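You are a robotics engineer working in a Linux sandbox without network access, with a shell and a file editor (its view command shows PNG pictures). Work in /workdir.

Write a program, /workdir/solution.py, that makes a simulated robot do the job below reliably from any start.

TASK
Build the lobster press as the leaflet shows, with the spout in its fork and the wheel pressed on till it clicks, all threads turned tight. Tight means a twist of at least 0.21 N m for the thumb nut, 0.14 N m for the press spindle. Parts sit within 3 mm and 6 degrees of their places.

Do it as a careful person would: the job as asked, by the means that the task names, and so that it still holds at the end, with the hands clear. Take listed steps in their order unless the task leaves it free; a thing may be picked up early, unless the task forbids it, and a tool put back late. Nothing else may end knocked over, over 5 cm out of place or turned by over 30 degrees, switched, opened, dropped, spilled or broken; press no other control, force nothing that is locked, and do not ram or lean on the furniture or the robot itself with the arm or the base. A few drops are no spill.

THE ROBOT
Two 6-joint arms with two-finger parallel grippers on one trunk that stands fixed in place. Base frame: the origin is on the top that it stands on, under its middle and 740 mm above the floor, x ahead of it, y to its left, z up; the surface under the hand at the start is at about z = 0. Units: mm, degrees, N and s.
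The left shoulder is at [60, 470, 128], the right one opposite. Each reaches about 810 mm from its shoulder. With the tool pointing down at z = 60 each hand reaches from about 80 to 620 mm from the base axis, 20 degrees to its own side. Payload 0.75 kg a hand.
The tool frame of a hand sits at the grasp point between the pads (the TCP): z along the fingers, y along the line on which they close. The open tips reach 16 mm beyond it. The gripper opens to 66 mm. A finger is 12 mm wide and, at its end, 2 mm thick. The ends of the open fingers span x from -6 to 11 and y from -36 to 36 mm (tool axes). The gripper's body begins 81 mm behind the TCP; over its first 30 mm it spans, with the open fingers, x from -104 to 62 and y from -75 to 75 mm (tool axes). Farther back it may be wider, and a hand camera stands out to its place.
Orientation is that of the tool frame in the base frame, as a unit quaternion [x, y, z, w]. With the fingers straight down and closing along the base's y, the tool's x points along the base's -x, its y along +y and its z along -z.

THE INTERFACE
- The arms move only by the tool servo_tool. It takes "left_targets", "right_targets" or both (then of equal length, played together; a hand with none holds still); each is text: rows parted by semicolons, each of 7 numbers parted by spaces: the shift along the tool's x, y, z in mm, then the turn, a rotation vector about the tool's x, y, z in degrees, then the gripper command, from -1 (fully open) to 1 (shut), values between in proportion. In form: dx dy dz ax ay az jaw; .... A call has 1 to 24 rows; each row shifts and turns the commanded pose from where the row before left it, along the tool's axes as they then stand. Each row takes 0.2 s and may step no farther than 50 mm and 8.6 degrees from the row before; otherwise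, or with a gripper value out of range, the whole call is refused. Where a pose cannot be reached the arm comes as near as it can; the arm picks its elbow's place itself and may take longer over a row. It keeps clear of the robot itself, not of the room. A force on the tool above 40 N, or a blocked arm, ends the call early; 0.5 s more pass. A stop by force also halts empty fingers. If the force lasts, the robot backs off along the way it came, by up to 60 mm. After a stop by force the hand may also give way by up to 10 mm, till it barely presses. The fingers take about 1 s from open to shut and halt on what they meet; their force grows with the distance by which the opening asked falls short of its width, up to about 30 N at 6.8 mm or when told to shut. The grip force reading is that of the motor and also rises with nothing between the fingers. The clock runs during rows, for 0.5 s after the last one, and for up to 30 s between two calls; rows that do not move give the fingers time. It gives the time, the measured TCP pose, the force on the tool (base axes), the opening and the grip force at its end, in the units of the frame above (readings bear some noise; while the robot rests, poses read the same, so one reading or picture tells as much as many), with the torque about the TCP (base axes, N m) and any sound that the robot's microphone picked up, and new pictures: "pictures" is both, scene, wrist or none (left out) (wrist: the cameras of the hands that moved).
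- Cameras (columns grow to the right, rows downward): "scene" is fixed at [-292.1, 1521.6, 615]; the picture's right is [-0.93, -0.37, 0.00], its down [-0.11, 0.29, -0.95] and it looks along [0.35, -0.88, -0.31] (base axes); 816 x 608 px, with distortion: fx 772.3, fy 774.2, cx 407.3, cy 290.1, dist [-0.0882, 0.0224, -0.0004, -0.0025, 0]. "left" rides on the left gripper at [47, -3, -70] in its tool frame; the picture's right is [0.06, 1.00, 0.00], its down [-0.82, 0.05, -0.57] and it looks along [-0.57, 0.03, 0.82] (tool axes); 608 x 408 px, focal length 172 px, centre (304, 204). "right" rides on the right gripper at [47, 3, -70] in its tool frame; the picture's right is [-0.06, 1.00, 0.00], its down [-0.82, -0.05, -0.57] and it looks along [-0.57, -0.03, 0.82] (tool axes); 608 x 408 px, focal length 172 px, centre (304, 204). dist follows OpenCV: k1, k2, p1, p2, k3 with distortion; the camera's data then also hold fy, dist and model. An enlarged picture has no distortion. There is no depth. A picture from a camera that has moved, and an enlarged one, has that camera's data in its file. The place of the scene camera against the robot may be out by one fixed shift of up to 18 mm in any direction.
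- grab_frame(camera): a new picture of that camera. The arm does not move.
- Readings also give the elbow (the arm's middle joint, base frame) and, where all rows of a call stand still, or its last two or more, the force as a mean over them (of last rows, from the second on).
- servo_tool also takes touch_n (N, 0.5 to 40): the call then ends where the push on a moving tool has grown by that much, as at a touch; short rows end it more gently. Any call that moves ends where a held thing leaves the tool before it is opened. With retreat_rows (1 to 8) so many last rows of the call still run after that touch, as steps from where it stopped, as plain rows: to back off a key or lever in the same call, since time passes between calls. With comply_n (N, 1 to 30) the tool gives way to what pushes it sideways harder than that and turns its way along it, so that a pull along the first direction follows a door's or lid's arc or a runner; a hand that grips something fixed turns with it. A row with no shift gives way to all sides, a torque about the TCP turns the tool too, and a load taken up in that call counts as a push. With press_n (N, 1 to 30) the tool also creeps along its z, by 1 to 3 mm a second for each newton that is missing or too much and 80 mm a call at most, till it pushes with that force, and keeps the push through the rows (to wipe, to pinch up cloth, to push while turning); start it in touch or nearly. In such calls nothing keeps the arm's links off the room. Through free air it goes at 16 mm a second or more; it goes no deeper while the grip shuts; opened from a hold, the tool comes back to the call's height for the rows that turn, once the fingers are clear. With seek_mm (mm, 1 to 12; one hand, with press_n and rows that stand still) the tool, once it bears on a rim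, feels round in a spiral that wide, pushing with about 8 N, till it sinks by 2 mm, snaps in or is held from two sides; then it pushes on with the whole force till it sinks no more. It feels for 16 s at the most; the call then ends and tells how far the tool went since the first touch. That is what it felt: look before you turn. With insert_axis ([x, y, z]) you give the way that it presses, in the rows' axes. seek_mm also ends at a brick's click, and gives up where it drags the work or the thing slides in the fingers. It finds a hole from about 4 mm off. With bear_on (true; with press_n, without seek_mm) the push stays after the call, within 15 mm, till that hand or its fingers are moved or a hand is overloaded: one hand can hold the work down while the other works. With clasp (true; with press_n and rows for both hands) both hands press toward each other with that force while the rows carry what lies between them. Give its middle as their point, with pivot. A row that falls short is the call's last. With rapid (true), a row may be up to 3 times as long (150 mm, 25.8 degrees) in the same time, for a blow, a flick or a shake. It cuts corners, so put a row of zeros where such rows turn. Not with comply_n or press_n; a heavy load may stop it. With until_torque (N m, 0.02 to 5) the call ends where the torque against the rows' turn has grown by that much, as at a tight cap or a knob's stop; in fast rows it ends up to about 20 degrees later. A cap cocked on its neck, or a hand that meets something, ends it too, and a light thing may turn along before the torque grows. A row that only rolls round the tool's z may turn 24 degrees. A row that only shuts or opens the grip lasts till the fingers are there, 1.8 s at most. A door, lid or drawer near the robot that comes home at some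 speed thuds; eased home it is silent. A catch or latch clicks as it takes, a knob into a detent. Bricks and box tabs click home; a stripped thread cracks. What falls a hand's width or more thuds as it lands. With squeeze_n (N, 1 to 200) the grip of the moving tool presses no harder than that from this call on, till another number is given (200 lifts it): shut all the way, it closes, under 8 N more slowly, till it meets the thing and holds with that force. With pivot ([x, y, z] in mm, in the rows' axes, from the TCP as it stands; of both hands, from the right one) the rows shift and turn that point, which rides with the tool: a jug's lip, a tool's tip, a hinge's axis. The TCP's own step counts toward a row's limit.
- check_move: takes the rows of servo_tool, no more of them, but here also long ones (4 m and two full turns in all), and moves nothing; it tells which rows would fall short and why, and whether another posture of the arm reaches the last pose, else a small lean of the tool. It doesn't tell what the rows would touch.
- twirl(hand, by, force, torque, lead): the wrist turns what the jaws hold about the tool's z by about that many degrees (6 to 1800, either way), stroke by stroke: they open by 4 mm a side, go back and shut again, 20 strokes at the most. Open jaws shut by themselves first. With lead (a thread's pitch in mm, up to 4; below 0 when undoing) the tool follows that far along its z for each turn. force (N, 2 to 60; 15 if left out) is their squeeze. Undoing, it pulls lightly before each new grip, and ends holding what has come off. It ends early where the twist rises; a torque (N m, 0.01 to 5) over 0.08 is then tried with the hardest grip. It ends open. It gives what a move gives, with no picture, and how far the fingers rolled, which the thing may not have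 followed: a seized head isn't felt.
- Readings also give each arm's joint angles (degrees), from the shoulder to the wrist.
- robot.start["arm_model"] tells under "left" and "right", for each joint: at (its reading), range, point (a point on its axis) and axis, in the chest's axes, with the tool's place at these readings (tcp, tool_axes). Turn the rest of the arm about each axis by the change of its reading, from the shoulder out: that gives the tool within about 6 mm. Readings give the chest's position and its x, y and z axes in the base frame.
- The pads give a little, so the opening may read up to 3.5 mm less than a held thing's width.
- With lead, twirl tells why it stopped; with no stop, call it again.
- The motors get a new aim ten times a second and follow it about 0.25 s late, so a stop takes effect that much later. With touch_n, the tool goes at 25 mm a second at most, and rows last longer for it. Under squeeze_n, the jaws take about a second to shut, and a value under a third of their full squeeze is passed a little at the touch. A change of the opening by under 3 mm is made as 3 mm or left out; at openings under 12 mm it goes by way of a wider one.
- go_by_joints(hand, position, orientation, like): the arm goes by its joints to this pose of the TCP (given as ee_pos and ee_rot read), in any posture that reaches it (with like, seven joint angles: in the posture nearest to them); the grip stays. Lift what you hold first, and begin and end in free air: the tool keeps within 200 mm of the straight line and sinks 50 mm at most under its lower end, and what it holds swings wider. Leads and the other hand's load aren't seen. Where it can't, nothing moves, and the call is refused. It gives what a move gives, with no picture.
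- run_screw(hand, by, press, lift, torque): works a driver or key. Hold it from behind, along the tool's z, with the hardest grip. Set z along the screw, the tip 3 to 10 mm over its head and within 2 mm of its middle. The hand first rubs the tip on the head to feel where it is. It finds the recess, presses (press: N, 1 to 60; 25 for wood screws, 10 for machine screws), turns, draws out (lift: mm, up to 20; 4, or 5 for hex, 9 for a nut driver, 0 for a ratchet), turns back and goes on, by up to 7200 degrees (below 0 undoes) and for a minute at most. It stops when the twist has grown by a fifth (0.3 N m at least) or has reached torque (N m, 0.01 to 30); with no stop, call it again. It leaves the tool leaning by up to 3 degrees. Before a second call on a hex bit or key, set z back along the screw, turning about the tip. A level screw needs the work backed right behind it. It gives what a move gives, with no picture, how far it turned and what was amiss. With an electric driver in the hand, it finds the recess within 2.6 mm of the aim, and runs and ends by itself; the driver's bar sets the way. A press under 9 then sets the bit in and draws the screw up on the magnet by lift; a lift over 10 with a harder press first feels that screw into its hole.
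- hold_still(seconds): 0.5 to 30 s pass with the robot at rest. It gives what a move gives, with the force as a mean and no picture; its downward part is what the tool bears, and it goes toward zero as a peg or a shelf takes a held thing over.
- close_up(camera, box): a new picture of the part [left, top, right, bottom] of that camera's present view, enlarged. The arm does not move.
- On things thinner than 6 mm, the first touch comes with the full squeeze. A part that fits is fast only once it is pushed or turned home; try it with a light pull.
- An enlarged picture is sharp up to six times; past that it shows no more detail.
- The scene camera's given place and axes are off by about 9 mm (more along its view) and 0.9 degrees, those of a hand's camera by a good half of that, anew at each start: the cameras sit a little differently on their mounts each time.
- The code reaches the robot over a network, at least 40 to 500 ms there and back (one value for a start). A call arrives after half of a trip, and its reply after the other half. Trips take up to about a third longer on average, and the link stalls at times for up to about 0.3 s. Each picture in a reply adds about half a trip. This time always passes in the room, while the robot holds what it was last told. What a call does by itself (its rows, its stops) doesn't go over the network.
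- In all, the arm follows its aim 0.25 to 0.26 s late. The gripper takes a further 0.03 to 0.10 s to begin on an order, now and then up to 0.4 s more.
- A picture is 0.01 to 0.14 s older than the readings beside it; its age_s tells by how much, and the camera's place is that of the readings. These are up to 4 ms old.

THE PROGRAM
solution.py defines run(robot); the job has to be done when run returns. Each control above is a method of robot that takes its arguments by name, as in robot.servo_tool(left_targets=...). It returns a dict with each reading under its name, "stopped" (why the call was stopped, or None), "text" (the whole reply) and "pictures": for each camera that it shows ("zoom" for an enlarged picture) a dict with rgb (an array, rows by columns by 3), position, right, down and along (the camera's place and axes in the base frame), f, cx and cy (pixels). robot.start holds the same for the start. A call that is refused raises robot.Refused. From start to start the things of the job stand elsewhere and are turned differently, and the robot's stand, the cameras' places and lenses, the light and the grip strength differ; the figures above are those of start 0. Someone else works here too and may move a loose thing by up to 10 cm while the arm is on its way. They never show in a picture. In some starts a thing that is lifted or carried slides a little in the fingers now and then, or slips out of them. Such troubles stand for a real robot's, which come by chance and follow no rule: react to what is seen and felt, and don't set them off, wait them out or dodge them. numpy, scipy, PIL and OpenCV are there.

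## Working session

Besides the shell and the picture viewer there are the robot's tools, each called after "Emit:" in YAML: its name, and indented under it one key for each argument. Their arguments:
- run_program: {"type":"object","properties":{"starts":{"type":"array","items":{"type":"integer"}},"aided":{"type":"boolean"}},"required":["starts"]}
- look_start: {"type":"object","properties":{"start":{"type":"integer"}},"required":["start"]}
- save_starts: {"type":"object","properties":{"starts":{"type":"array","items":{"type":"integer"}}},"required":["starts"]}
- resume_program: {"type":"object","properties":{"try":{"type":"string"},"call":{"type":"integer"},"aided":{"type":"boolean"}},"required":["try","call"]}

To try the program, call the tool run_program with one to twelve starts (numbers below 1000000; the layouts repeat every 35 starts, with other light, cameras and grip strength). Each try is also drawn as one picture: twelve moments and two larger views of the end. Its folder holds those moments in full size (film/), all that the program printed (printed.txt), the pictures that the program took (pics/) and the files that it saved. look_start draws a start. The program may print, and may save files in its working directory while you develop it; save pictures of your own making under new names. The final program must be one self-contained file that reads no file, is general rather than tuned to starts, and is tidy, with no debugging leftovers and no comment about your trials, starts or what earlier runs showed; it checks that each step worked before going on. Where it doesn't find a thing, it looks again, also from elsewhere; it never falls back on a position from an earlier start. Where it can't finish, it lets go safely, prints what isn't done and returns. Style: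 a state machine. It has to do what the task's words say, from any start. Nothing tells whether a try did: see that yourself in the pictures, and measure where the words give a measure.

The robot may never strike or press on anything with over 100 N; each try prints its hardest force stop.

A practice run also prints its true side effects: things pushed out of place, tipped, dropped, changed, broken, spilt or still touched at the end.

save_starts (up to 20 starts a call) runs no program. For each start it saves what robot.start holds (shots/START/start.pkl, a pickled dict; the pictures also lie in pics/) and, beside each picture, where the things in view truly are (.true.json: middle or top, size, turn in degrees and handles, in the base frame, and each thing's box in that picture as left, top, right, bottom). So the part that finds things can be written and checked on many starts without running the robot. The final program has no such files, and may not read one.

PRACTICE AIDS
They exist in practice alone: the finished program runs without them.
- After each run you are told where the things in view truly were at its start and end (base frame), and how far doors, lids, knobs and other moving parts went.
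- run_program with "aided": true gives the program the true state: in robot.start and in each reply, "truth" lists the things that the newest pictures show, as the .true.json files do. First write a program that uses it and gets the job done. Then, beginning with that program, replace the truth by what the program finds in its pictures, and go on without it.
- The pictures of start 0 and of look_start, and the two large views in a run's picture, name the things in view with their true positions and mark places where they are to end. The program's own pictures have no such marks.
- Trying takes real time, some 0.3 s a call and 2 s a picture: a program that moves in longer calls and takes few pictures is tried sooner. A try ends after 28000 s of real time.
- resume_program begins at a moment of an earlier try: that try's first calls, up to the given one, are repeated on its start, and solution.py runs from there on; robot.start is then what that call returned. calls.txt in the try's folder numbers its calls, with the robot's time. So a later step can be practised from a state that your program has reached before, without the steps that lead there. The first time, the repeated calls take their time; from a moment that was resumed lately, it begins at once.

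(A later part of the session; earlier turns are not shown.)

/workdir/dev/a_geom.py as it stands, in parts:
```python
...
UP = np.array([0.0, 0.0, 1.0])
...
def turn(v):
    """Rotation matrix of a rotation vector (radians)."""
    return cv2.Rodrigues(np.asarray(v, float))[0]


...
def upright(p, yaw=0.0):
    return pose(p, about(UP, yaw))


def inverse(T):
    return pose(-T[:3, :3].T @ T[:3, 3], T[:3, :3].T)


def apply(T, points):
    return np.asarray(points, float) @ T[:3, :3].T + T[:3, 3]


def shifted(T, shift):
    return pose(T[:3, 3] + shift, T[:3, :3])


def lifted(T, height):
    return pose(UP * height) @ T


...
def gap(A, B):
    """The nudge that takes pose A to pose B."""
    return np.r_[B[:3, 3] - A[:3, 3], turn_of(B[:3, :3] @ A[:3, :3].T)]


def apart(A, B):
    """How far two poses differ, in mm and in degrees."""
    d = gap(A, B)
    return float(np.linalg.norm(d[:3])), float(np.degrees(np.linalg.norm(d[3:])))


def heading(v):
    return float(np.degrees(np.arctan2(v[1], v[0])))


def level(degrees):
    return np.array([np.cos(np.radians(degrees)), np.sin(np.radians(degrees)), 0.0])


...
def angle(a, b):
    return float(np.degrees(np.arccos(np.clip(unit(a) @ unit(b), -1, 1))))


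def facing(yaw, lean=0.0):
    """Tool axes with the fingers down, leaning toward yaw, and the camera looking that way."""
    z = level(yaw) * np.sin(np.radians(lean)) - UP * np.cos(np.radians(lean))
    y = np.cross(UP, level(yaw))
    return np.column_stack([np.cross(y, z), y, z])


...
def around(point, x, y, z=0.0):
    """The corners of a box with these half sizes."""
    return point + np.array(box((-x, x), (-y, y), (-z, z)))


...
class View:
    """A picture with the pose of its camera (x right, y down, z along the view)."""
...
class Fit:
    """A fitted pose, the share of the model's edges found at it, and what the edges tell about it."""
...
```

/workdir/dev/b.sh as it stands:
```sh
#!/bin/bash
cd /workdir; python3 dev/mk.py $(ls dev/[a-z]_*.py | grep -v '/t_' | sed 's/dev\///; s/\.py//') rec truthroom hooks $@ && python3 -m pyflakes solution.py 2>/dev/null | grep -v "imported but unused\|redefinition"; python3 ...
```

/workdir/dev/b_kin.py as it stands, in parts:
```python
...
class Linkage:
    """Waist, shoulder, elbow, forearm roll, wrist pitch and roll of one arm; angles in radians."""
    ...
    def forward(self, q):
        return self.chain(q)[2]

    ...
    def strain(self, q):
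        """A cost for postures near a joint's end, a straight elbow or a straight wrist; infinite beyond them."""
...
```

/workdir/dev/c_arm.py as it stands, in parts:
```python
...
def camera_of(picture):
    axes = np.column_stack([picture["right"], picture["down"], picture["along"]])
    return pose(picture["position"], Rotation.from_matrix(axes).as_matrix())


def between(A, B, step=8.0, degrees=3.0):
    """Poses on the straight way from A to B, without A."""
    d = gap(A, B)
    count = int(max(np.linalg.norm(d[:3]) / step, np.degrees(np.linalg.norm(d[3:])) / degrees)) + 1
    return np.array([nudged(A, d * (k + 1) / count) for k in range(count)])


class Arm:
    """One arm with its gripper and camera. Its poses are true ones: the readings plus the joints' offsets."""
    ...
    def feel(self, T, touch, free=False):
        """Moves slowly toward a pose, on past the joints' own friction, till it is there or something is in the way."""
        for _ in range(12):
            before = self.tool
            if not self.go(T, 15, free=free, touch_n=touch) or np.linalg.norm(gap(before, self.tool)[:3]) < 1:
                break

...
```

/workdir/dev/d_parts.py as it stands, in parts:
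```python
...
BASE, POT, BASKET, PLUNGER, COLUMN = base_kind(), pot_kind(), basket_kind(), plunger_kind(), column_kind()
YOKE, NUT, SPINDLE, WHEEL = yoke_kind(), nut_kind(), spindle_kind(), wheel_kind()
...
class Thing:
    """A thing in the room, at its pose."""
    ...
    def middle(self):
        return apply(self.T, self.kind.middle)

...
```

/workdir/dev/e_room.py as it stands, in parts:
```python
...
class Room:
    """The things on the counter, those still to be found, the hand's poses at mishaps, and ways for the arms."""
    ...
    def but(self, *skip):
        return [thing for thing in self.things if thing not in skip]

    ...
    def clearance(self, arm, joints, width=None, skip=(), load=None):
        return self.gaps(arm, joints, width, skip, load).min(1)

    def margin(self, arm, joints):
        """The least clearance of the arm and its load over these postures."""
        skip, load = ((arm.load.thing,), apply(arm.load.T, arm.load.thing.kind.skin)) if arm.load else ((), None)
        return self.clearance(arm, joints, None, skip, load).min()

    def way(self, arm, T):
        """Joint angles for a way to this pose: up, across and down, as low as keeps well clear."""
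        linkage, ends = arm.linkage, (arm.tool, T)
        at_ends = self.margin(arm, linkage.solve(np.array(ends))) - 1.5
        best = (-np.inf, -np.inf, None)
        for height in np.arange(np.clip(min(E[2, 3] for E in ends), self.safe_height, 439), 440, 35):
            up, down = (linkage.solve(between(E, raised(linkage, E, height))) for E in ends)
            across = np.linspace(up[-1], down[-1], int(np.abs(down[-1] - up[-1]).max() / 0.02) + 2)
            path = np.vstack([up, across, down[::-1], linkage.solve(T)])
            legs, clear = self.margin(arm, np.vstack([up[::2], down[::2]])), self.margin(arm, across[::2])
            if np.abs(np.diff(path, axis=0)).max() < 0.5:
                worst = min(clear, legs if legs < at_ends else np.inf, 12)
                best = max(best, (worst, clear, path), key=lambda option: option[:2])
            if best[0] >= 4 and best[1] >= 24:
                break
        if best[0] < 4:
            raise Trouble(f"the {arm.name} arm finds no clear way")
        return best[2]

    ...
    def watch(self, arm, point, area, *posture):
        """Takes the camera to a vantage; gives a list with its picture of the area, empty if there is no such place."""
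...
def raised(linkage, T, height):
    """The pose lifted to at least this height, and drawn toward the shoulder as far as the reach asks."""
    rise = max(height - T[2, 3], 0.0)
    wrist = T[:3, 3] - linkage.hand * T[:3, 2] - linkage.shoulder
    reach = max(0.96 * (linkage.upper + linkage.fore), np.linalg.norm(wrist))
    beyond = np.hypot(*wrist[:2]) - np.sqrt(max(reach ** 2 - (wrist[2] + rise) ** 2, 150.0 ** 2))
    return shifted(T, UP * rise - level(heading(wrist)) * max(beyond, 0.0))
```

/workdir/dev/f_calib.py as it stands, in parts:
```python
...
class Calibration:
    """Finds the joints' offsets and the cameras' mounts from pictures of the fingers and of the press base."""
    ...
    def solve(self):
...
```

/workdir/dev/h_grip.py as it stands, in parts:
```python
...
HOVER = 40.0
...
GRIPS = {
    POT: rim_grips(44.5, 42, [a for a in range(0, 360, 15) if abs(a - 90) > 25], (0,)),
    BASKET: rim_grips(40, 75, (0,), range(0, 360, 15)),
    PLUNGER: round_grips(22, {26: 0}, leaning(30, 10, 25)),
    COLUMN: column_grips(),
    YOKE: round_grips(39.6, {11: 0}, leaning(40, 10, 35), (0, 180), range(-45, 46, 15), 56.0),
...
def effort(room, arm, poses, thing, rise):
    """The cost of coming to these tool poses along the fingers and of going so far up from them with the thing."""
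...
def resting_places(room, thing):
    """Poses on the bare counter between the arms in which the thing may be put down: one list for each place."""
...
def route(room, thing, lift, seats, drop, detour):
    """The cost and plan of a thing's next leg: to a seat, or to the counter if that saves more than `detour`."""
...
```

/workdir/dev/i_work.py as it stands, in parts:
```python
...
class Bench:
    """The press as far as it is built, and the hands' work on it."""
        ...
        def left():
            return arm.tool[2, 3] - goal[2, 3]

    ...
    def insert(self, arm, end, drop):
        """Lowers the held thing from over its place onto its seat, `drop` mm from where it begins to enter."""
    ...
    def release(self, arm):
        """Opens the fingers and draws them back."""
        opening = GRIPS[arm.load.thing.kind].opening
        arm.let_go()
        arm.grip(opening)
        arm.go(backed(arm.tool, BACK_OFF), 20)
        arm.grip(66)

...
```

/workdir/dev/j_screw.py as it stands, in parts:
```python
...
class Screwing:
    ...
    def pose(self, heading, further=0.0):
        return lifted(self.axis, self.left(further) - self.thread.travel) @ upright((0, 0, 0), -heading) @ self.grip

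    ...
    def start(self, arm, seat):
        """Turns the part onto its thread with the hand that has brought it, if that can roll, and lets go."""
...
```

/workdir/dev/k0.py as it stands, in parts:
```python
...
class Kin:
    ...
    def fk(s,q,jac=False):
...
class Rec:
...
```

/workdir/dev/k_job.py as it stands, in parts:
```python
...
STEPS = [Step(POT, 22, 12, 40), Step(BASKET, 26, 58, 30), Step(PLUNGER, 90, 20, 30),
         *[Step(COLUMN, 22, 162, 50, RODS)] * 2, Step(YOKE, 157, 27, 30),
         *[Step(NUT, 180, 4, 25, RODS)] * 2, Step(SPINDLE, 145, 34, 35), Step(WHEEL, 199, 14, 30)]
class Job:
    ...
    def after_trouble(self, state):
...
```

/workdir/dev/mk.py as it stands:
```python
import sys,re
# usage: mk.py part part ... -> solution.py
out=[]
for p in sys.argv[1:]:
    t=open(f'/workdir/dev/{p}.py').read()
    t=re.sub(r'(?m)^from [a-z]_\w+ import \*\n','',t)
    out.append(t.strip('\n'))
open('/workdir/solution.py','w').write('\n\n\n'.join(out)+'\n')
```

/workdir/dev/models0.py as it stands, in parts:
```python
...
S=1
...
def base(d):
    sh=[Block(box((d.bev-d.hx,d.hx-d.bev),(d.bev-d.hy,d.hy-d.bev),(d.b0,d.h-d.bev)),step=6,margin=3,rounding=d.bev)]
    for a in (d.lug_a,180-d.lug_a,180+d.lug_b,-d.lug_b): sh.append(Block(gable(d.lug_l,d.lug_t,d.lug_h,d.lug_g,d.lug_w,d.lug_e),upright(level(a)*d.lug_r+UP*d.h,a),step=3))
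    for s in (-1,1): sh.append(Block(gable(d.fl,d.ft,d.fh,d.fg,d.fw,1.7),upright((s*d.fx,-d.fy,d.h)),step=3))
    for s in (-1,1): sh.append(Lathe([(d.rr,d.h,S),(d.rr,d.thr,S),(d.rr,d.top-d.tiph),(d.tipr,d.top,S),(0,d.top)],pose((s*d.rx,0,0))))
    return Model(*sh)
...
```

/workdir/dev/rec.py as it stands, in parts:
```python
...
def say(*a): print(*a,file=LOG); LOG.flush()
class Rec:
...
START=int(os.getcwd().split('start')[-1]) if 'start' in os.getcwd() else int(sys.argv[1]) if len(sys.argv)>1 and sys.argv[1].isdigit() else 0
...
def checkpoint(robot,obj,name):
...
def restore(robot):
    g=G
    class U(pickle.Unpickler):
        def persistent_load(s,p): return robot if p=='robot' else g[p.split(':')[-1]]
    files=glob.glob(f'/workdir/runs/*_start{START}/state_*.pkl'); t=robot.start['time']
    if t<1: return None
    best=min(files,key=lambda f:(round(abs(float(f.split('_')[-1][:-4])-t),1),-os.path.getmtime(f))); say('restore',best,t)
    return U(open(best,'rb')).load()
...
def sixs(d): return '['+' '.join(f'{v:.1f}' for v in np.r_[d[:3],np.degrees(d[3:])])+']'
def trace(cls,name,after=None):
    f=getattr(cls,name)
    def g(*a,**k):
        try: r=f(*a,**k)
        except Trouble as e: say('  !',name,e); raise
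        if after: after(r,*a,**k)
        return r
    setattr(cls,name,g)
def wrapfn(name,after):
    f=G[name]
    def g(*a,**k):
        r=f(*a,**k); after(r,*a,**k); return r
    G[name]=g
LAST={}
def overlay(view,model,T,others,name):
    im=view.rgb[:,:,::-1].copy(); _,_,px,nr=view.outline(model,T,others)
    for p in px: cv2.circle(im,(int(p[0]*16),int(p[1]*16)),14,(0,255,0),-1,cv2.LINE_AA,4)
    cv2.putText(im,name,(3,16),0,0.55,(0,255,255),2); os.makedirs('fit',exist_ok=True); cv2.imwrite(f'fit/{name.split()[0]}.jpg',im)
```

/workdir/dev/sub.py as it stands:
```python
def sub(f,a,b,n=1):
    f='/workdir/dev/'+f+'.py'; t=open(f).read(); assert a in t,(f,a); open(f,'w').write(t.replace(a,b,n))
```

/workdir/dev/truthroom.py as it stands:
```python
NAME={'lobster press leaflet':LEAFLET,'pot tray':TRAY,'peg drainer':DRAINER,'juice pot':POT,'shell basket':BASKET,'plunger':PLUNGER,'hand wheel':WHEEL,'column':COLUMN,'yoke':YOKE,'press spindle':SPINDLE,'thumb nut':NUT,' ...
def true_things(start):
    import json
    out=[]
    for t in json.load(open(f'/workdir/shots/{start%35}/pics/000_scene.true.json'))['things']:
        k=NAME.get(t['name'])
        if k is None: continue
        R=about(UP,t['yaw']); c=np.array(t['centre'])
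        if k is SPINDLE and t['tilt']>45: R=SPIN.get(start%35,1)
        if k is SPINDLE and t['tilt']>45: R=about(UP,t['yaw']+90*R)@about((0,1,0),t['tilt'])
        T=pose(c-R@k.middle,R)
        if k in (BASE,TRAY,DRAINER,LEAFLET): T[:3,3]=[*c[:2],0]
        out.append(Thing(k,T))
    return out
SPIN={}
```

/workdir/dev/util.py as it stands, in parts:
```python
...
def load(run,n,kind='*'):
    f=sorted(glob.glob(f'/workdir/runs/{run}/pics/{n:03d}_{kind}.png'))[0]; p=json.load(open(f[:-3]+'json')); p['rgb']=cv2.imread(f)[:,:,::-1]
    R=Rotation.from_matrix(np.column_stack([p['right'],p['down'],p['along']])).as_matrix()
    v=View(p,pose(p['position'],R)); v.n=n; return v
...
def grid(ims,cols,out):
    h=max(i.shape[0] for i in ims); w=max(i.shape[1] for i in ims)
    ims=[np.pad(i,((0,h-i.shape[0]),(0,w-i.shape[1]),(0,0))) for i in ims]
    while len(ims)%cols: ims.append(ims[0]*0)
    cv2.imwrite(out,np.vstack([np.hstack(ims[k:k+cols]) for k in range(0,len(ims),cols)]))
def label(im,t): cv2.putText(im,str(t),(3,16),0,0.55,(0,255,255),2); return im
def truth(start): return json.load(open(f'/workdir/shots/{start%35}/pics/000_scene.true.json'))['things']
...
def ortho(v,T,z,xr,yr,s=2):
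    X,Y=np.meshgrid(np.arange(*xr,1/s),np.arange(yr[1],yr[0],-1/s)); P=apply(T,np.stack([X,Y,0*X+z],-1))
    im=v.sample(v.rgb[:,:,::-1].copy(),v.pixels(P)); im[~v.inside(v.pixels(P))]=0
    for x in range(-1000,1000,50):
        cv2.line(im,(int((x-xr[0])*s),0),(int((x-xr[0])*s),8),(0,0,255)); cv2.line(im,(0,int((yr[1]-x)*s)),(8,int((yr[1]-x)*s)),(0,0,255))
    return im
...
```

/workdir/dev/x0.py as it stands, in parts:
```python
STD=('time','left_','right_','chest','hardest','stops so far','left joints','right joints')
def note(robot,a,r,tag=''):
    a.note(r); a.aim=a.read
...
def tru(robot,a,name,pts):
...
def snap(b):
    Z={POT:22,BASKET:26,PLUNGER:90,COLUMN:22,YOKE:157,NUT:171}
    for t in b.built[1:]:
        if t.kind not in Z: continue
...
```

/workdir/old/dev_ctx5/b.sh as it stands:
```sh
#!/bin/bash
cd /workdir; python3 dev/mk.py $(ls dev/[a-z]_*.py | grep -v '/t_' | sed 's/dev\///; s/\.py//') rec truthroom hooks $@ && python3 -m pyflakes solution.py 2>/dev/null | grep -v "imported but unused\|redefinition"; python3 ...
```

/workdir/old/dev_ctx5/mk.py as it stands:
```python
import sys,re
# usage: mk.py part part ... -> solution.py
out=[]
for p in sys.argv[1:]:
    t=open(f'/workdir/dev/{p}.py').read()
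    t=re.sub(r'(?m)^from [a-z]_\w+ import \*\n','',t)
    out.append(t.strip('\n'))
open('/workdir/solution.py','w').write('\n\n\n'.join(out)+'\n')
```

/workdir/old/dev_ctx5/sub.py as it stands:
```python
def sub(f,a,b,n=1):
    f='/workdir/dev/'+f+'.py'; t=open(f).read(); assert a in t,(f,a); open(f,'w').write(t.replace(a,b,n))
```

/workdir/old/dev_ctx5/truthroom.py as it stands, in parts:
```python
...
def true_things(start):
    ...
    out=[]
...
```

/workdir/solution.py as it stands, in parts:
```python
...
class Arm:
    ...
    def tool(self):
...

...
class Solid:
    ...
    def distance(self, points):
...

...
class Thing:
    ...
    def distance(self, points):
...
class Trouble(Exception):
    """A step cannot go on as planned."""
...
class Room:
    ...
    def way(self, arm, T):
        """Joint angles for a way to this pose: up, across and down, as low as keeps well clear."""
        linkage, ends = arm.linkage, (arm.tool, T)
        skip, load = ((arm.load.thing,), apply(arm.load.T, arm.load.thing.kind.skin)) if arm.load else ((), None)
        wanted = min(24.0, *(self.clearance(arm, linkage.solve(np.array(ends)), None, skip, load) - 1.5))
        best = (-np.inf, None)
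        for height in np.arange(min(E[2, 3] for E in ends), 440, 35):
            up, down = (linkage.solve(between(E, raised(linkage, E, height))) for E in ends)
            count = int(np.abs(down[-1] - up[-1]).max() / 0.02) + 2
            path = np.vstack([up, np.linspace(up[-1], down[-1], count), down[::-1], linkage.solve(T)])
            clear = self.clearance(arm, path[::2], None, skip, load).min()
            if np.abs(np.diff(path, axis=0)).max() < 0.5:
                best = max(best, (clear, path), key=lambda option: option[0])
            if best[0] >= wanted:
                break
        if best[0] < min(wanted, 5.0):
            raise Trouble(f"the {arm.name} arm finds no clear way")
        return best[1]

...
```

```bash
cd /workdir/dev; cat > /tmp/e.py <<'P'
import sys; sys.path.insert(0,'/workdir/dev')
from sub import sub
sub('k_job',"if apart(hover, lifted(self.plan.end @ inverse(arm.load.T), drop + HOVER)) < (8, 8):","if max(apart(hover, lifted(self.plan.end @ inverse(arm.load.T), drop + HOVER))) < 8:")
sub('f_calib',"""                for view in self.room.watch(arm, point, self.base.skin if self.views else around(point, 190, 190), *posture):
""","""                area = self.base.skin if self.views else around(point, 190, 190)
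                for view in self.room.watch(arm, point, area, *posture):
""")
P
python3 /tmp/e.py
mkdir -p ../old/exp; mv e?.py e1?.py k0.py x0.py models0.py ../old/exp/; cp hooks.py ../old/exp/hooks_old.py
cat > hooks.py <<'P'
def hook(robot):
    def srch(fit,view,model,poses,shifts,step,prior,others=(),keep=3):
        LAST['fit']=fit; name=sys._getframe(2).f_code.co_name
        if name!='add':
            overlay(view,model,fit.T,others,f'{robot.n:03d}{name[0]} {name} {fit.share:.2f}/{fit.count}')
            with open('fits.pkl','ab') as f: pickle.dump(dict(n=robot.n,name=name,T=fit.T,camera=view.camera,tool=view.tool,width=view.arm.width,kind=next((k.name for k in GRIPS if k.model is model),'group')),f)
    wrapfn('search',srch)
    wrapfn('grade',lambda g,*a:LAST.update(grade=g))
    wrapfn('hunt',lambda r,views,kind,*a:say(f'  #{robot.n} hunt',kind.name,' | '.join(f'{g:.2f} {t.middle.round()} t{t.tilt:.0f}' for g,t in r[:2]),tr(r[0][1]) if r else ''))
    def tr(th):
        c=[t for t in KNOWN.values() if NAME.get(t['name']) is th.kind]
        if not c: return ''
        t=min(c,key=lambda t:np.linalg.norm(th.middle-t['centre'])); return f"TRUE-est {(np.array(t['centre'])-th.middle).round(1)} tilt {t['tilt']}/{th.tilt:.0f}"+('' if t['n']==robot.n else ' (old)')
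    fs=lambda:f"share {LAST['fit'].share:.2f}/{LAST['fit'].count}"
    F=lambda a:np.array(robot.last[a.name+'_contact_force'])
    trace(Bench,'recheck',lambda r,b,a,th:say(f'  #{robot.n} recheck',fs(),f"grade {LAST['grade']:.2f}",tr(th)))
    f0=Bench.find_in_hand
    def fih(b,a,*x):
        old=a.load.T; r=f0(b,a,*x); h=a.load
        say(f'  #{robot.n} in hand w {a.width:.1f} share {r:.2f}/{LAST["fit"].count} moved',sixs(gap(old,h.T)),tr(h.thing)); return r
    Bench.find_in_hand=fih
    trace(Bench,'register',lambda r,b,v,p,*a:say(f'  #{robot.n} register',fs(),(apply(r,p)-p).round(1)))
    trace(Bench,'lower',lambda r,b,a,goal,*x,**k:say(f'  #{robot.n} lower left {r:.1f}',sixs(gap(goal,a.tool)),'F',F(a),'w',a.width))
    trace(Bench,'shows_seated',lambda r,b,v,th:say(f'  #{robot.n} seated',r,fs(),f"grade {LAST['grade']:.2f}",sixs(gap(th.T,LAST['fit'].T)),tr(th)))
    trace(Bench,'follow_press',lambda r,b,a:say(f'  #{robot.n} follow_press',fs(),tr(b.base)))
    trace(Bench,'take',lambda r,b,th,pl,lift:None)
    trace(Screwing,'nip',lambda r,s,last:say(f'  #{robot.n} nip {r:.2f} turned {s.turned:.0f} left {s.left():.1f}'))
    trace(Screwing,'longest_strokes',lambda r,s:say(f'  #{robot.n} strokes {r[0].name} lean {angle(r[1][:3,2],-UP):.0f} span {r[3]-r[2]} turned {s.turned:.0f}'))
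    def cal(r,c):
        say(f'  #{robot.n} cal views {len(c.views)} shares {min(v.share for v in c.views):.2f} resid {max(apart(v.camera@v.base,c.base.T)[0] for v in c.views):.1f}',tr(c.base),f'yaw {heading(c.base.T[:3,0]):.1f}')
    trace(Calibration,'polish',cal)
    def rt(r,room,th,*a):
        c,p=r; say('  route',f'{c:.1f}',*((p.arm.name,'direct' if p.direct else f'via {p.end[:2,3].round()}',f'lean {angle((th.T@p.grip)[:3,2],-UP):.0f}->{angle((p.end@p.grip)[:3,2],-UP):.0f}') if p else ()))
    wrapfn('route',rt)
    LAST['tr']=tr
def devrun(job,state):
    robot=job.robot; t0=time.process_time()
    while state:
        name=state.__name__; robot.tag=name
        if name in ('choose','carry','tighten','fasten','survey','recover'): job.state=name; checkpoint(robot,job,name)
        say(f'{name.upper()} {job.steps[0].kind.name if job.steps else ""} #{robot.n} t {robot.t:.0f} cpu {time.process_time()-t0:.0f}')
        if STOP(job,name): say('dev stop'); return
        try: state=state()
        except (Trouble,robot.Refused) as e:
            say(f'!! TROUBLE #{robot.n} {name}: {e}'); print(f'{name}: {e}'); state=job.after_trouble(state)
    say(f'END #{robot.n} t {robot.t:.0f} cpu {time.process_time()-t0:.0f}')
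STOP=lambda job,name:False
def run(robot):
    robot=Rec(robot); hook(robot)
    try:
        job=restore(robot)
        if job: devrun(job,getattr(job,job.state))
        else: job=Job(robot); devrun(job,job.calibrate)
    except Exception: say('!! CRASH',traceback.format_exc()); print(traceback.format_exc()[-400:])
P
python3 - <<'P'
import sys; sys.path.insert(0,'/workdir/dev')
from sub import sub
sub('rec',"        if r.get('truth'): s.truth=r['truth']\n","""        if 'left_ee_pos' in r: s.last=r
        if r.get('truth'):
            s.truth=r['truth']; seen={}
            for t in r['truth']:
                if isinstance(t,dict): i=seen[t['name']]=seen.get(t['name'],-1)+1; KNOWN[t['name'],i]=dict(t,n=s.n)
        for l in r.get('text','').split('\\n'):
            if l.startswith('heard'): say('   #',s.n,l[:100])
""")
sub('rec',"class Rec:","KNOWN={}\nclass Rec:")
sub('rec',"    say(f'== CHECKPOINT {name} call {robot.n} t {robot.t:.1f}')\n","")
sub('rec',"        if r.get('stopped'): say('   #',s.n,'STOP',r['stopped'][:150])","        if r.get('stopped') and 'touch' not in r['stopped'][:60]: say('   #',s.n,'STOP',r['stopped'][:110])")
P
cat > fake.py <<'P'
"""kinematic stand-in robot with perfect eyes, for catching coding errors: python3 dev/fake.py START [fault rate]"""
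import sys,os,pickle,numpy as np
from scipy.spatial.transform import Rotation as Ro
sys.path.insert(0,'/workdir/dev'); import a_geom as g, b_kin as bk
class Fake:
    class Refused(Exception): pass
    def __init__(s,n):
        s.start=pickle.load(open(f'/workdir/shots/{n}/start.pkl','rb')); s.t=0; s.st=dict(s.start); s.w=0
        s.k={h:bk.Linkage(s.start['arm_model'][h],np.array([0,0,128.])) for h in('left','right')}; s.T={h:k.forward(k.first) for h,k in s.k.items()}
        cam=lambda p:g.pose(p['position'],np.column_stack([p['right'],p['down'],p['along']]))
        s.m={h:g.inverse(s.T[h])@cam(s.start['pictures'][h]) for h in s.k}; s.q={h:k.first for h,k in s.k.items()}
    def servo_tool(s,**k):
        for h in s.k:
            if h+'_targets' in k:
                rows=k[h+'_targets'].split(';'); assert len(rows)<=24
                for r in rows:
                    v=np.array(r.split(),float); assert np.linalg.norm(v[:3])<=50 and (np.linalg.norm(v[3:6])<=8.6 or (abs(v[3:5]).max()<1e-9 and abs(v[5])<=24)) and abs(v[6])<=1,v
                    s.T[h]=s.T[h]@g.pose(v[:3],g.turn(np.radians(v[3:6]))); s.t+=.2; a=s.k[h].solve(s.T[h]); P=np.radians([0.14, 0.66, 0.44, 0.18, 0.2, 0.24]); s.q[h]=np.clip(s.q[h],a-P,a+P)
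                T=s.k[h].forward(s.q[h]); j=np.zeros(7); j[s.k[h].JOINTS]=np.degrees(s.q[h]*s.k[h].signs)
                tq=[0,0,0.4*(s.job.screwing is not None and s.job.screwing.left()<0.01)]
                s.st.update({h+'_ee_pos':T[:3,3],h+'_ee_rot':Ro.from_matrix(T[:3,:3]).as_quat(),h+'_joint angles':j,h+'_gripper_width':max(33*(1-v[6]),S.GRIPS[s.job.steps[0].kind].width if s.job.steps else 0),h+'_wrist_torque':tq})
        s.t+=.75; slip=np.random.rand()<RATE and any(a.load for a in s.job.room.arms)
        return dict(s.st,time=s.t,stopped="the held thing left the tool" if slip else None,text="heard: snap" if k.get('press_n',0)>15 else "",pictures={})
    def pic(s,h):
        C=s.k[h].forward(s.q[h])@s.m[h]; return dict(s.start['pictures'][h],position=C[:3,3],right=C[:3,0],down=C[:3,1],along=C[:3,2])
    def grab_frame(s,camera): s.t+=.5; return dict(pictures={camera:s.pic(camera)})
    def close_up(s,camera,box): s.t+=.5; return dict(pictures={"zoom":s.pic(camera)})
if __name__=='__main__':
    n=int(sys.argv[1]); RATE=float(sys.argv[2]) if len(sys.argv)>2 else 0; np.random.seed(n)
    os.makedirs(f'/tmp/fake{n}',exist_ok=True); os.chdir(f'/tmp/fake{n}'); sys.path.insert(0,'/workdir'); import solution as S
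    world=S.true_things(n); fk=Fake(n); B=[t for t in world if t.kind is S.BASE][0]
    S.search=lambda view,model,poses,*a,**k: S.Fit(poses[len(poses)//2],.9,200,np.zeros((6,6)),np.zeros(6)); S.grade=lambda *a:.6
    def add(c,v,*a): c.base.T=B.T; v.base=S.inverse(v.camera)@B.T; v.share=.9; c.views.append(v)
    S.Calibration.add=add; S.Calibration.polish=lambda c:None; S.Calibration.find_mount=lambda *a:None; S.overlay=lambda *a:None; S.checkpoint=lambda *a:None; S.explain=lambda *a:None
    def hunt(views,kind,rests,region,others,prior):
        return [(.6,S.Thing(kind,t.T)) for t in world if t.kind is kind and not any(o.kind is kind and S.apart(o.T,t.T)[0]<20 for o in others) and not any(o is t for o in used)]
    used=[]; S.hunt=hunt; ji=S.Job.__init__
    def init(j,r): fk.job=j; ji(j,r)
    S.Job.__init__=init; chk=S.Job.check
    def check(j):
        k=j.thing.kind; r=chk(j); used.append(min((t for t in world if t.kind is k and t not in used),key=lambda t:-min([S.apart(o.T,t.T)[0] for o in j.room.but(*j.bench.built) if o.kind is k] or [0]))); return r
    check.__name__='check'; S.Job.check=check
    S.run(fk); print(open('dev.txt').read() if '-v' in sys.argv else ''.join(l for l in open('dev.txt') if l[:2] in ('!!','EN') or 'Trace' in l or 'Error' in l or 'File' in l))
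P
./b.sh; cd /workdir; time python3 dev/fake.py 0 0 -v | grep -v "recheck\|in hand\|register\|lower left\|hunt" | head -120
```

```text
choose: neither hand can get at the nut
choose: neither hand can get at the nut
The press is built.
CALIBRATE pot #0 t 0 cpu 0
  #32 cal views 12 shares 0.90 resid 0.0  yaw 161.0
SURVEY pot #32 t 68 cpu 1
PICK_OUT pot #50 t 93 cpu 2
CHOOSE pot #50 t 93 cpu 2
  route 0.1 left direct lean 0->0
TAKE pot #50 t 93 cpu 2
CARRY pot #58 t 103 cpu 2
FASTEN pot #65 t 113 cpu 2
CHECK pot #68 t 117 cpu 2
  #69 seated True share 0.90/200 grade 0.60 [0.0 0.0 0.0 0.0 0.0 0.0] 
CHOOSE basket #69 t 117 cpu 2
  route 0.0 left direct lean 0->0
TAKE basket #69 t 117 cpu 2
CARRY basket #77 t 126 cpu 2
FASTEN basket #85 t 137 cpu 2
CHECK basket #88 t 141 cpu 2
  #89 seated True share 0.90/200 grade 0.60 [0.0 0.0 0.0 0.0 0.0 0.0] 
CHOOSE plunger #89 t 141 cpu 2
  route 0.0 left direct lean 0->0
TAKE plunger #89 t 141 cpu 2
CARRY plunger #97 t 151 cpu 3
FASTEN plunger #105 t 160 cpu 3
CHECK plunger #108 t 164 cpu 3
  #109 seated True share 0.90/200 grade 0.60 [0.0 0.0 0.0 0.0 0.0 0.0] 
CHOOSE column #109 t 164 cpu 3
  route 0.0 right direct lean 45->45
  route 0.0 right direct lean 45->45
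TAKE column #109 t 164 cpu 3
CARRY column #119 t 181 cpu 3
FASTEN column #128 t 195 cpu 3
CHECK column #131 t 200 cpu 3
  #132 seated True share 0.90/200 grade 0.60 [0.0 0.0 0.0 0.0 0.0 0.0] 
CHOOSE column #132 t 200 cpu 3
  route 0.1 right direct lean 45->45
TAKE column #132 t 200 cpu 3
CARRY column #140 t 212 cpu 3
FASTEN column #149 t 226 cpu 4
CHECK column #152 t 230 cpu 4
  #153 seated True share 0.90/200 grade 0.60 [0.0 0.0 0.0 0.0 0.0 0.0] 
CHOOSE yoke #153 t 230 cpu 4
  route 1.8 right direct lean 30->30
TAKE yoke #153 t 230 cpu 4
CARRY yoke #161 t 242 cpu 4
FASTEN yoke #169 t 252 cpu 4
CHECK yoke #172 t 256 cpu 4
  #173 seated True share 0.90/200 grade 0.60 [0.0 0.0 0.0 0.0 0.0 0.0] 
CHOOSE nut #173 t 256 cpu 4
  route 4.1 right via [230. -40.] lean 0->0
  route 4.1 right via [230. -40.] lean 0->0
TAKE nut #173 t 256 cpu 6
SET_DOWN nut #181 t 269 cpu 6
CHOOSE nut #188 t 280 cpu 6
  route 5.7 right direct lean 20->20
  route inf
TAKE nut #188 t 280 cpu 7
CARRY nut #196 t 291 cpu 7
FASTEN nut #203 t 302 cpu 7
TIGHTEN nut #208 t 309 cpu 7
  #208 strokes left lean 8 span 184.0 turned 12
  #288 nip 0.00 turned 2404 left 0.0
  #293 nip 0.40 turned 2407 left 0.0
  #297 nip 0.40 turned 2410 left 0.0
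CHECK nut #301 t 527 cpu 8
CHOOSE nut #301 t 527 cpu 8
  route inf
!! TROUBLE #301 choose: neither hand can get at the nut
RECOVER nut #301 t 527 cpu 9
  #303 follow_press share 0.90/200 
CHOOSE nut #303 t 529 cpu 9
FIND nut #303 t 529 cpu 9
CHOOSE nut #310 t 542 cpu 9
  route 4.1 right via [230. -40.] lean 0->0
TAKE nut #310 t 542 cpu 10
SET_DOWN nut #318 t 551 cpu 10
CHOOSE nut #325 t 562 cpu 11
  route inf
!! TROUBLE #325 choose: neither hand can get at the nut
RECOVER nut #325 t 562 cpu 11
  #327 follow_press share 0.90/200 
CHOOSE nut #327 t 567 cpu 11
FIND nut #327 t 567 cpu 11
CHOOSE nut #333 t 575 cpu 11
  route 6.0 right direct lean 20->20
TAKE nut #333 t 575 cpu 12
CARRY nut #341 t 585 cpu 12
FASTEN nut #347 t 594 cpu 12
TIGHTEN nut #352 t 600 cpu 12
  #352 strokes left lean 0 span 320.0 turned 12
  #402 nip 0.00 turned 2572 left 0.0
  #407 nip 0.40 turned 2575 left 0.0
  #411 nip 0.40 turned 2578 left 0.0
CHECK nut #415 t 802 cpu 13
CHOOSE spindle #415 t 802 cpu 13
  route 0.6 right direct lean 33->60
TAKE spindle #415 t 802 cpu 13
CARRY spindle #424 t 814 cpu 13
FASTEN spindle #431 t 825 cpu 13
TIGHTEN spindle #434 t 828 cpu 13
  #434 strokes left lean 0 span 328.0 turned 0
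  #466 nip 0.00 turned 1640 left 0.0
  #471 nip 0.40 turned 1643 left 0.0
  #475 nip 0.40 turned 1646 left 0.0
CHECK spindle #479 t 968 cpu 14
CHOOSE wheel #479 t 968 cpu 14
  route 0.4 left direct lean 10->10
TAKE wheel #479 t 968 cpu 14
CARRY wheel #487 t 979 cpu 14
FASTEN wheel #493 t 988 cpu 14
   # 494 heard: snap
CHECK wheel #497 t 994 cpu 14
REVIEW  #497 t 994 cpu 14
  #499 follow_press share 0.90/200 
FINISH  #499 t 996 cpu 14
END #500 t 999 cpu 14

real	0m14.910s
user	0m14.894s
sys	0m0.212s
```

```bash
cd /workdir/dev; python3 - <<'P'
from sub import sub
sub('i_work',"""        arm.feel(lifted(goal, -7), 5)
        self.release(arm)
""","""        arm.feel(lifted(goal, -7), 5)
        thing = arm.load.thing
        self.release(arm)
        thing.T = shifted(end, (thing.middle - apply(end, thing.kind.middle)) * [1, 1, 0])
""")
P
./b.sh; cd /workdir; time (seq 0 34 | xargs -P2 -I{} sh -c 'python3 dev/fake.py {} > /tmp/fake_{}.txt 2>&1'); for i in $(seq 0 34); do echo "$i: $(grep -c SET_DOWN /tmp/fake$i/dev.txt) relays; max $(grep route /tmp/fake$i/dev.txt | awk '{print $2}' | sort -g | tail -1); $(grep '^!!\|END\|Error' /tmp/fake_$i.txt | cut -c1-70 | sed 's/#[0-9]* //' | uniq -c | tr '\n' ';')"; done
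```

```text
0: 1 relays; max 5.7;       1 END t 953 cpu 13;
1: 1 relays; max 5.9;       1 !! TROUBLE carry: the left arm finds no clear way;      1 END t 966 cpu 13;
2: 4 relays; max 6.9;       1 END t 1048 cpu 17;
3: 3 relays; max 4.2;       1 END t 1000 cpu 15;
4: 2 relays; max 4.0;       1 END t 975 cpu 12;
5: 3 relays; max 8.9;       1 END t 988 cpu 17;
6: 2 relays; max 4.2;       1 END t 987 cpu 13;
7: 1 relays; max 5.8;       1 END t 962 cpu 10;
8: 2 relays; max 3.9;       1 END t 981 cpu 13;
9: 1 relays; max inf;      10 !! TROUBLE choose: neither hand can get at the spindle;      1 END t 875 cpu 23;
10: 3 relays; max 4.1;       1 END t 982 cpu 16;
11: 2 relays; max 8.6;       1 END t 971 cpu 12;
12: 1 relays; max 5.2;       1 END t 961 cpu 12;
13: 3 relays; max 11.0;       1 END t 1020 cpu 16;
14: 2 relays; max 4.3;       1 END t 1006 cpu 14;
15: 2 relays; max 5.6;       1 END t 976 cpu 14;
16: 2 relays; max 8.2;       1 END t 989 cpu 13;
17: 11 relays; max 50.6;      10 !! TROUBLE take: the left arm finds no clear way;      1 END t 899 cpu 24;
18: 2 relays; max 8.0;       1 END t 959 cpu 15;
19: 3 relays; max 9.4;       1 END t 1013 cpu 18;
20: 2 relays; max 5.7;       1 END t 965 cpu 12;
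21: 1 relays; max 8.5;       1 END t 957 cpu 11;
22: 2 relays; max inf;      10 !! TROUBLE choose: neither hand can get at the spindle;      1 END t 871 cpu 23;
23: 1 relays; max 4.0;       1 END t 954 cpu 11;
24: 2 relays; max 5.9;       1 END t 979 cpu 14;
25: 1 relays; max 6.0;       1 END t 943 cpu 12;
26: 0 relays; max inf;      10 !! TROUBLE choose: neither hand can get at the nut;      1 END t 583 cpu 14;
27: 2 relays; max 5.7;       1 END t 953 cpu 12;
28: 1 relays; max 8.1;       1 END t 962 cpu 13;
29: 1 relays; max 4.9;       1 END t 941 cpu 12;
30: 1 relays; max inf;      10 !! TROUBLE choose: neither hand can get at the spindle;      1 END t 831 cpu 22;
31: 0 relays; max inf;      10 !! TROUBLE choose: neither hand can get at the nut;      1 END t 595 cpu 14;
32: 1 relays; max inf;      10 !! TROUBLE choose: neither hand can get at the spindle;      1 END t 850 cpu 23;
33: 2 relays; max 5.7;       1 END t 990 cpu 15;
34: 2 relays; max 5.6;       1 END t 1017 cpu 16;
real	4m50.482s
user	9m1.094s
sys	0m9.806s
```

```bash
cd /workdir; python3 - <<'P'
import sys; sys.path.insert(0,'dev')
from util import *
for s in (9,22,30,32,26,31,17,1):
    print(s,' | '.join(f"{t['name'].split()[-1][:6]} {t['centre'][0]:.0f},{t['centre'][1]:.0f},{t['centre'][2]:.0f} y{t['yaw']:.0f} t{t['tilt']}" for t in truth(s) if t['name'].split()[-1] in ('base','nut','spindle','yoke','drainer','leaflet')))
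P
grep -B12 -m1 TROUBLE /tmp/fake17/dev.txt | grep -v "recheck\|in hand"; grep -B6 -m1 TROUBLE /tmp/fake1/dev.txt; grep -A3 -m3 "CHOOSE spindle" /tmp/fake17/dev.txt
```

```text
9 base 356,52,92 y171 t0 | yoke 373,-196,25 y-87 t0 | nut 253,-182,18 y60 t0 | nut 305,-198,18 y96 t0 | spindl 477,-255,19 y-172 t90 | draine 368,-196,17 y-87 t0 | leafle 627,72,133 y-89 t0
22 base 361,54,92 y24 t0 | yoke 382,-326,24 y-93 t1 | nut 309,-185,18 y-67 t0 | nut 304,-272,18 y145 t0 | spindl 486,-291,19 y145 t90 | draine 367,-207,17 y-89 t0 | leafle 629,45,133 y-92 t0
30 base 270,48,92 y-161 t0 | yoke 391,-330,23 y-105 t5 | nut 285,-293,18 y159 t0 | nut 216,-213,14 y41 t0 | spindl 488,-83,19 y84 t90 | draine 382,-206,17 y-1 t0 | leafle 623,70,133 y-90 t0
32 base 324,66,92 y155 t0 | yoke 354,-254,25 y102 t1 | nut 304,-98,18 y-177 t0 | nut 283,-190,18 y-21 t0 | spindl 478,-296,19 y84 t90 | draine 363,-200,17 y-90 t0 | leafle 626,55,133 y-88 t0
26 base 342,60,92 y168 t0 | yoke 385,-319,22 y53 t8 | nut 352,-75,18 y13 t0 | nut 260,-287,18 y-2 t0 | spindl 209,-157,16 y179 t94 | draine 369,-181,17 y-88 t0 | leafle 624,93,133 y-89 t0
31 base 320,32,92 y2 t0 | yoke 331,-194,21 y-91 t20 | nut 244,-172,18 y132 t0 | nut 250,-252,18 y-45 t0 | spindl 387,-337,16 y-67 t93 | draine 361,-200,17 y-87 t0 | leafle 623,70,133 y-90 t0
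17 base 361,64,92 y-154 t0 | yoke 368,-200,25 y-90 t0 | nut 304,-200,18 y-166 t0 | nut 250,-265,18 y-112 t0 | spindl 299,-128,19 y-99 t90 | draine 363,-200,17 y-90 t0 | leafle 619,153,133 y-89 t0
1 base 254,79,92 y-26 t0 | yoke 363,-181,25 y-93 t0 | nut 299,-169,18 y-168 t0 | nut 312,-87,18 y153 t0 | spindl 282,-322,17 y-90 t94 | draine 358,-180,17 y-93 t0 | leafle 619,37,133 y-91 t0
  #271 nip 0.40 turned 2738 left 0.0
CHECK nut #275 t 529 cpu 7
CHOOSE nut #275 t 529 cpu 7
  route 5.6 right via [230. -20.] lean 0->0
TAKE nut #275 t 529 cpu 8
SET_DOWN nut #284 t 544 cpu 8
CHOOSE nut #291 t 554 cpu 8
  route 3.1 left direct lean 10->10
TAKE nut #291 t 554 cpu 8
!! TROUBLE #293 take: the left arm finds no clear way
CHOOSE nut #279 t 525 cpu 9
  route 3.4 left direct lean 10->10
TAKE nut #279 t 525 cpu 9
  #282 recheck share 0.90/200 grade 0.60 
  #288 in hand w 27.2 share 0.90/200 moved [0.0 0.0 0.0 0.0 0.0 0.0] 
CARRY nut #288 t 538 cpu 10
!! TROUBLE #288 carry: the left arm finds no clear way
```

```bash
cd /workdir; cat > /tmp/dbg.py <<'P'
import re
t=open('/workdir/solution.py').read()
t=t.replace("""                best = max(best, (worst, clear, path), key=lambda option: option[:2])
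""","""                best = max(best, (worst, clear, path), key=lambda option: option[:2])
            DBG.append((height, round(at_ends,1), round(legs,1), round(clear,1), round(np.abs(np.diff(path, axis=0)).max(),2), round(self.margin(arm,up[::2]),1), round(self.margin(arm,down[::2]),1)))
""").replace("""        best = (-np.inf, -np.inf, None)
""","""        best = (-np.inf, -np.inf, None); DBG=[]
""").replace("""            raise Trouble(f"the {arm.name} arm finds no clear way")""","""            print(arm.tool[:3,3],T[:3,3],np.degrees(arm.joints),np.degrees(linkage.solve(T)),*[np.array(d) for d in DBG],sep='\\n'); print([(t.kind.name,t.middle) for t in self.things if t.distance(T[:3,3])<150]); sys.exit()""")
open('/workdir/solution.py','w').write(t)
P
python3 /tmp/dbg.py; python3 dev/fake.py 17 & python3 dev/fake.py 1; wait; dev/b.sh
```

```text
[349.99 446.48 280.  ]
[233.71 -33.89  87.7 ]
[ -4.62 -12.26  93.5    0.    98.76  -4.62]
[-71.22  49.83  38.62   0.67 101.53   3.86]
[ 87.7   12.4   13.9  -15.8    0.02  40.    13.9 ]
[122.7   12.4    3.2  -12.5    0.02  40.     3.2 ]
[157.7   12.4   -1.1  -11.6    0.02  40.    -1.1 ]
[192.7   12.4   -2.3   -3.     0.02  40.    -2.3 ]
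[227.7   12.4   -2.8   27.     0.02  40.    -2.8 ]
[262.7   12.4   -4.6   40.     0.02  40.    -4.6 ]
[297.7   12.4   -5.6   40.     0.02  40.    -5.6 ]
[332.7   12.4   -6.7   40.     0.03  40.    -6.7 ]
[367.7   12.4   -7.5   40.     0.04  40.    -7.5 ]
[402.7   12.4   -8.    40.     0.05  40.    -8.  ]
[437.7   12.4   -8.1   40.     0.07  40.    -8.1 ]
[('base', array([361.,  64.,  92.])), ('drainer', array([ 363., -200.,   17.])), ('column', array([284.6 ,  26.74,  89.5 ])), ('yoke', array([361.,  64., 168.])), ('nut', array([284.6 ,  26.74, 184.75])), ('nut', array([229.99, -20.  ,  13.75])), ('spindle', array([ 299., -128.,   19.])), ('pot', array([358.59,  68.94,  53.  ])), ('basket', array([361.,  64.,  68.])), ('plunger', array([361.,  64., 111.]))]
[391.92   1.09  43.77]
[179.78 117.04 242.75]
[-51.27  54.67  37.72  -9.89  89.15 -80.99]
[-65.93   2.92  84.27  -9.96  93.65 -85.49]
[ 43.77   3.2    4.7  -19.7    0.02   4.7   40.  ]
[ 78.77   3.2    1.5  -17.3    0.02   1.5   40.  ]
[113.77   3.2    1.4  -15.6    0.02   1.4   40.  ]
[148.77   3.2   -3.5  -12.5    0.02  -3.5   40.  ]
[183.77   3.2   -5.    -7.7    0.02  -5.    40.  ]
[218.77   3.2   -6.4    1.5    0.02  -6.4   40.  ]
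[253.77   3.2   -7.6   36.6    0.02  -7.6   40.  ]
[288.77   3.2   -8.4   40.     0.03  -8.4   40.  ]
[323.77   3.2   -8.6   40.     0.04  -8.6   40.  ]
[358.77   3.2   -8.3   40.     0.05  -8.3   40.  ]
[393.77   3.2   -8.6   40.     0.06  -8.6   40.  ]
[428.77   3.2   -8.    40.     0.05  -8.    40.  ]
[('base', array([254.,  79.,  92.])), ('column', array([177.6 , 116.26,  89.5 ])), ('yoke', array([254.,  79., 168.])), ('basket', array([254.,  79.,  68.])), ('plunger', array([254.,  79., 111.]))]
```

```bash
cd /workdir/dev; python3 - <<'P'
from sub import sub
sub('e_room',"""    def way(self, arm, T):
        \"\"\"Joint angles for a way to this pose: up, across and down, as low as keeps well clear.\"\"\"
        linkage, ends = arm.linkage, (arm.tool, T)
        at_ends = self.margin(arm, linkage.solve(np.array(ends))) - 1.5
        best = (-np.inf, -np.inf, None)
        for height in np.arange(np.clip(min(E[2, 3] for E in ends), self.safe_height, 439), 440, 35):
            up, down = (linkage.solve(between(E, raised(linkage, E, height))) for E in ends)
            across = np.linspace(up[-1], down[-1], int(np.abs(down[-1] - up[-1]).max() / 0.02) + 2)
            path = np.vstack([up, across, down[::-1], linkage.solve(T)])
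            legs, clear = self.margin(arm, np.vstack([up[::2], down[::2]])), self.margin(arm, across[::2])
            if np.abs(np.diff(path, axis=0)).max() < 0.5:
                worst = min(clear, legs if legs < at_ends else np.inf, 12)
                best = max(best, (worst, clear, path), key=lambda option: option[:2])
            if best[0] >= 4 and best[1] >= 24:
                break
""","""    def climb(self, arm, T, height):
        \"\"\"The margin and joint angles of a way from a pose up to a height, which swerves if it has to.\"\"\"
        linkage, best = arm.linkage, (-np.inf, None)
        enough = min(self.margin(arm, linkage.solve(T[None])) - 1.5, AMPLE)
        for swerve in SWERVES:
            knee = raised(linkage, shifted(T, swerve), min(height, T[2, 3] + 45))
            path = linkage.solve(np.vstack([between(T, knee), between(knee, raised(linkage, knee, height))]))
            best = max(best, (self.margin(arm, path[::2]), path), key=lambda option: option[0])
            if best[0] >= enough:
                return AMPLE, best[1]
        return best

    def way(self, arm, T):
        \"\"\"Joint angles for a way to this pose: up, across and down, as low as keeps well clear.\"\"\"
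        ends, best = (arm.tool, T), (-np.inf, -np.inf, None)
        for height in np.arange(np.clip(min(E[2, 3] for E in ends), self.safe_height, 439), 440, 35):
            (rising, up), (sinking, down) = (self.climb(arm, E, height) for E in ends)
            across = np.linspace(up[-1], down[-1], int(np.abs(down[-1] - up[-1]).max() / 0.02) + 2)
            path, clear = np.vstack([up, across, down[::-1], arm.linkage.solve(T)]), self.margin(arm, across[::2])
            if np.abs(np.diff(path, axis=0)).max() < 0.5:
                best = max(best, (min(rising, clear, sinking), clear, path), key=lambda option: option[:2])
            if best[0] >= 4 and best[1] >= 2 * AMPLE:
                break
""")
sub('e_room',"""UNSEEN = Thing(""","""AMPLE = 12.0
SWERVES = [np.zeros(3)] + [reach * level(a) for reach in (20, 45) for a in range(0, 360, 60)]
UNSEEN = Thing(""")
P
cat > t_plan.py <<'P'
import sys,time; sys.path.insert(0,'/workdir/dev')
from util import *
from k_job import *
exec(open('/workdir/dev/truthroom.py').read())
class Rb: pass
def setup(s,upto):
    rb=Rb(); rb.start=pickle.load(open(f'/workdir/shots/{s}/start.pkl','rb')); arms=[Arm(rb,n) for n in('left','right')]; room=Room(arms)
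    for a,g in zip(arms,(1,-1)): a.read=a.linkage.solve(pose((330,g*450,280),facing(0)))
    th=true_things(s); room.things=room.but(UNSEEN)+th; B=[t for t in th if t.kind is BASE][0]; done=[]
    for st in STEPS[:upto]:
        t=[t for t in th if t.kind is st.kind and t not in done][0]; t.T=B.T@st.seats[sum(d.kind is st.kind for d in done)]; done.append(t)
    return room,B,th,done
def run(s,first=0,last=10):
    room,B,th,done=setup(s,first); out=[]; t0=time.time()
    for st in STEPS[first:last]:
        k=st.kind; seats=[B.T@x for x in st.seats if all(apart(B.T@x,d.T)[0]>9 or d.kind is not k for d in done)]; txt=''
        for leg in range(4):
            (c,pl),t=min([(route(room,t,st.lift,seats,st.drop,2.5+5*leg),t) for t in th if t.kind is k and t not in done],key=lambda o:o[0][0])
            if pl is None: txt+=' NONE'; break
            txt+=f" {pl.arm.name[0]}{pl.cost:.1f}/{angle((t.T@pl.grip)[:3,2],-UP):.0f}>{angle((pl.end@pl.grip)[:3,2],-UP):.0f}"+('' if pl.direct else f'@{pl.end[0,3]:.0f},{pl.end[1,3]:.0f}'); t.T=pl.end
            if pl.direct: break
        out.append(k.name[:3]+txt); t.T=min(seats,key=lambda x:apart(x,t.T)[0]); done.append(t)
    print(s,f'{time.time()-t0:.0f}s',' |'.join(out),flush=True)
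if __name__=='__main__':
    a,b=map(int,sys.argv[1].split('-'))
    for s in map(int,sys.argv[2:]): run(s,a,b)
P
cat > /tmp/d.py <<'P'
import sys; sys.path.insert(0,'/workdir/dev')
from t_plan import *
import t_plan
for s in (9,22,30,32):
  for d in (1,-1):
    t_plan.SPIN[s]=d
    room,B,th,done=setup(s,8); sp=[t for t in th if t.kind is SPINDLE][0]; g=GRIPS[SPINDLE]; held=g.turns[None]@g.poses[:,None]; arm=room.arms[1]
    e=effort(room,arm,sp.T@held,sp,35); flat=(sp.T@held).reshape(-1,4,4); q=arm.linkage.solve(flat)
    print(s,d,sp.core,sp.T[:3,2],np.isfinite(e).sum(),e.min(),'clear',room.clearance(arm,q,g.opening,(sp,*room.arms))[np.isfinite(arm.linkage.strain(q))].max(), 'places',len(resting_places(room,sp)))
    run(s,8,9)
P
python3 /tmp/d.py
```

```text
9 1 [ 479.16 -270.35   19.  ] [ 0.14 -0.99  0.  ] 0 inf clear -4.438669943282194 places 6
9 1s spi NONE
9 -1 [ 474.84 -239.65   19.  ] [-0.14  0.99  0.  ] 15 0.4669066539740862 clear 2.901115806005161 places 6
9 0s spi r0.9/42>50
22 1 [ 477.11 -303.7    19.  ] [-0.57 -0.82  0.  ] 0 inf clear -5.539615119962118 places 6
22 1s spi NONE
22 -1 [ 494.89 -278.3    19.  ] [0.57 0.82 0.  ] 15 0.3244497914244069 clear 5.154517091491424 places 6
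22 0s spi r0.9/20>70
30 1 [472.58 -81.38  19.  ] [-0.99  0.1   0.  ] 0 inf clear 0.26854903726251855 places 6
30 1s spi NONE
30 -1 [503.42 -84.62  19.  ] [ 0.99 -0.1   0.  ] 2 0.7241543736262018 clear 6.473393447301134 places 6
30 0s spi r3.4/25>110
32 1 [ 462.58 -294.38   19.  ] [-0.99  0.1   0.  ] 0 inf clear -3.3481159108681426 places 6
32 1s spi NONE
32 -1 [ 493.42 -297.62   19.  ] [ 0.99 -0.1   0.  ] 0 inf clear -0.8500000000000021 places 6
32 1s spi NONE
```

```bash
cd /workdir; cat > /tmp/d.py <<'P'
import sys; sys.path.insert(0,'/workdir/dev')
from util import *
ims=[]
for s in range(35):
    t=[t for t in truth(s) if 'spindle' in t['name']][0]
    if t['tilt']<45: print(s,'upright',t['centre']); continue
    p=pickle.load(open(f'/workdir/shots/{s}/start.pkl','rb'))['pictures']['right']; v=View(p,camera_of(p)); v.camera=v.camera
    T=upright((*t['centre'][:2],0),t['yaw']); im=ortho(v,T,17,(-70,70),(-70,70),1.25); label(im,f"{s} t{t['tilt']}"); ims.append(im)
grid(ims,8,'/workdir/v/a.png')
P
python3 /tmp/d.py
```

```text
2 upright [453.0, -275.0, 44.0]
```

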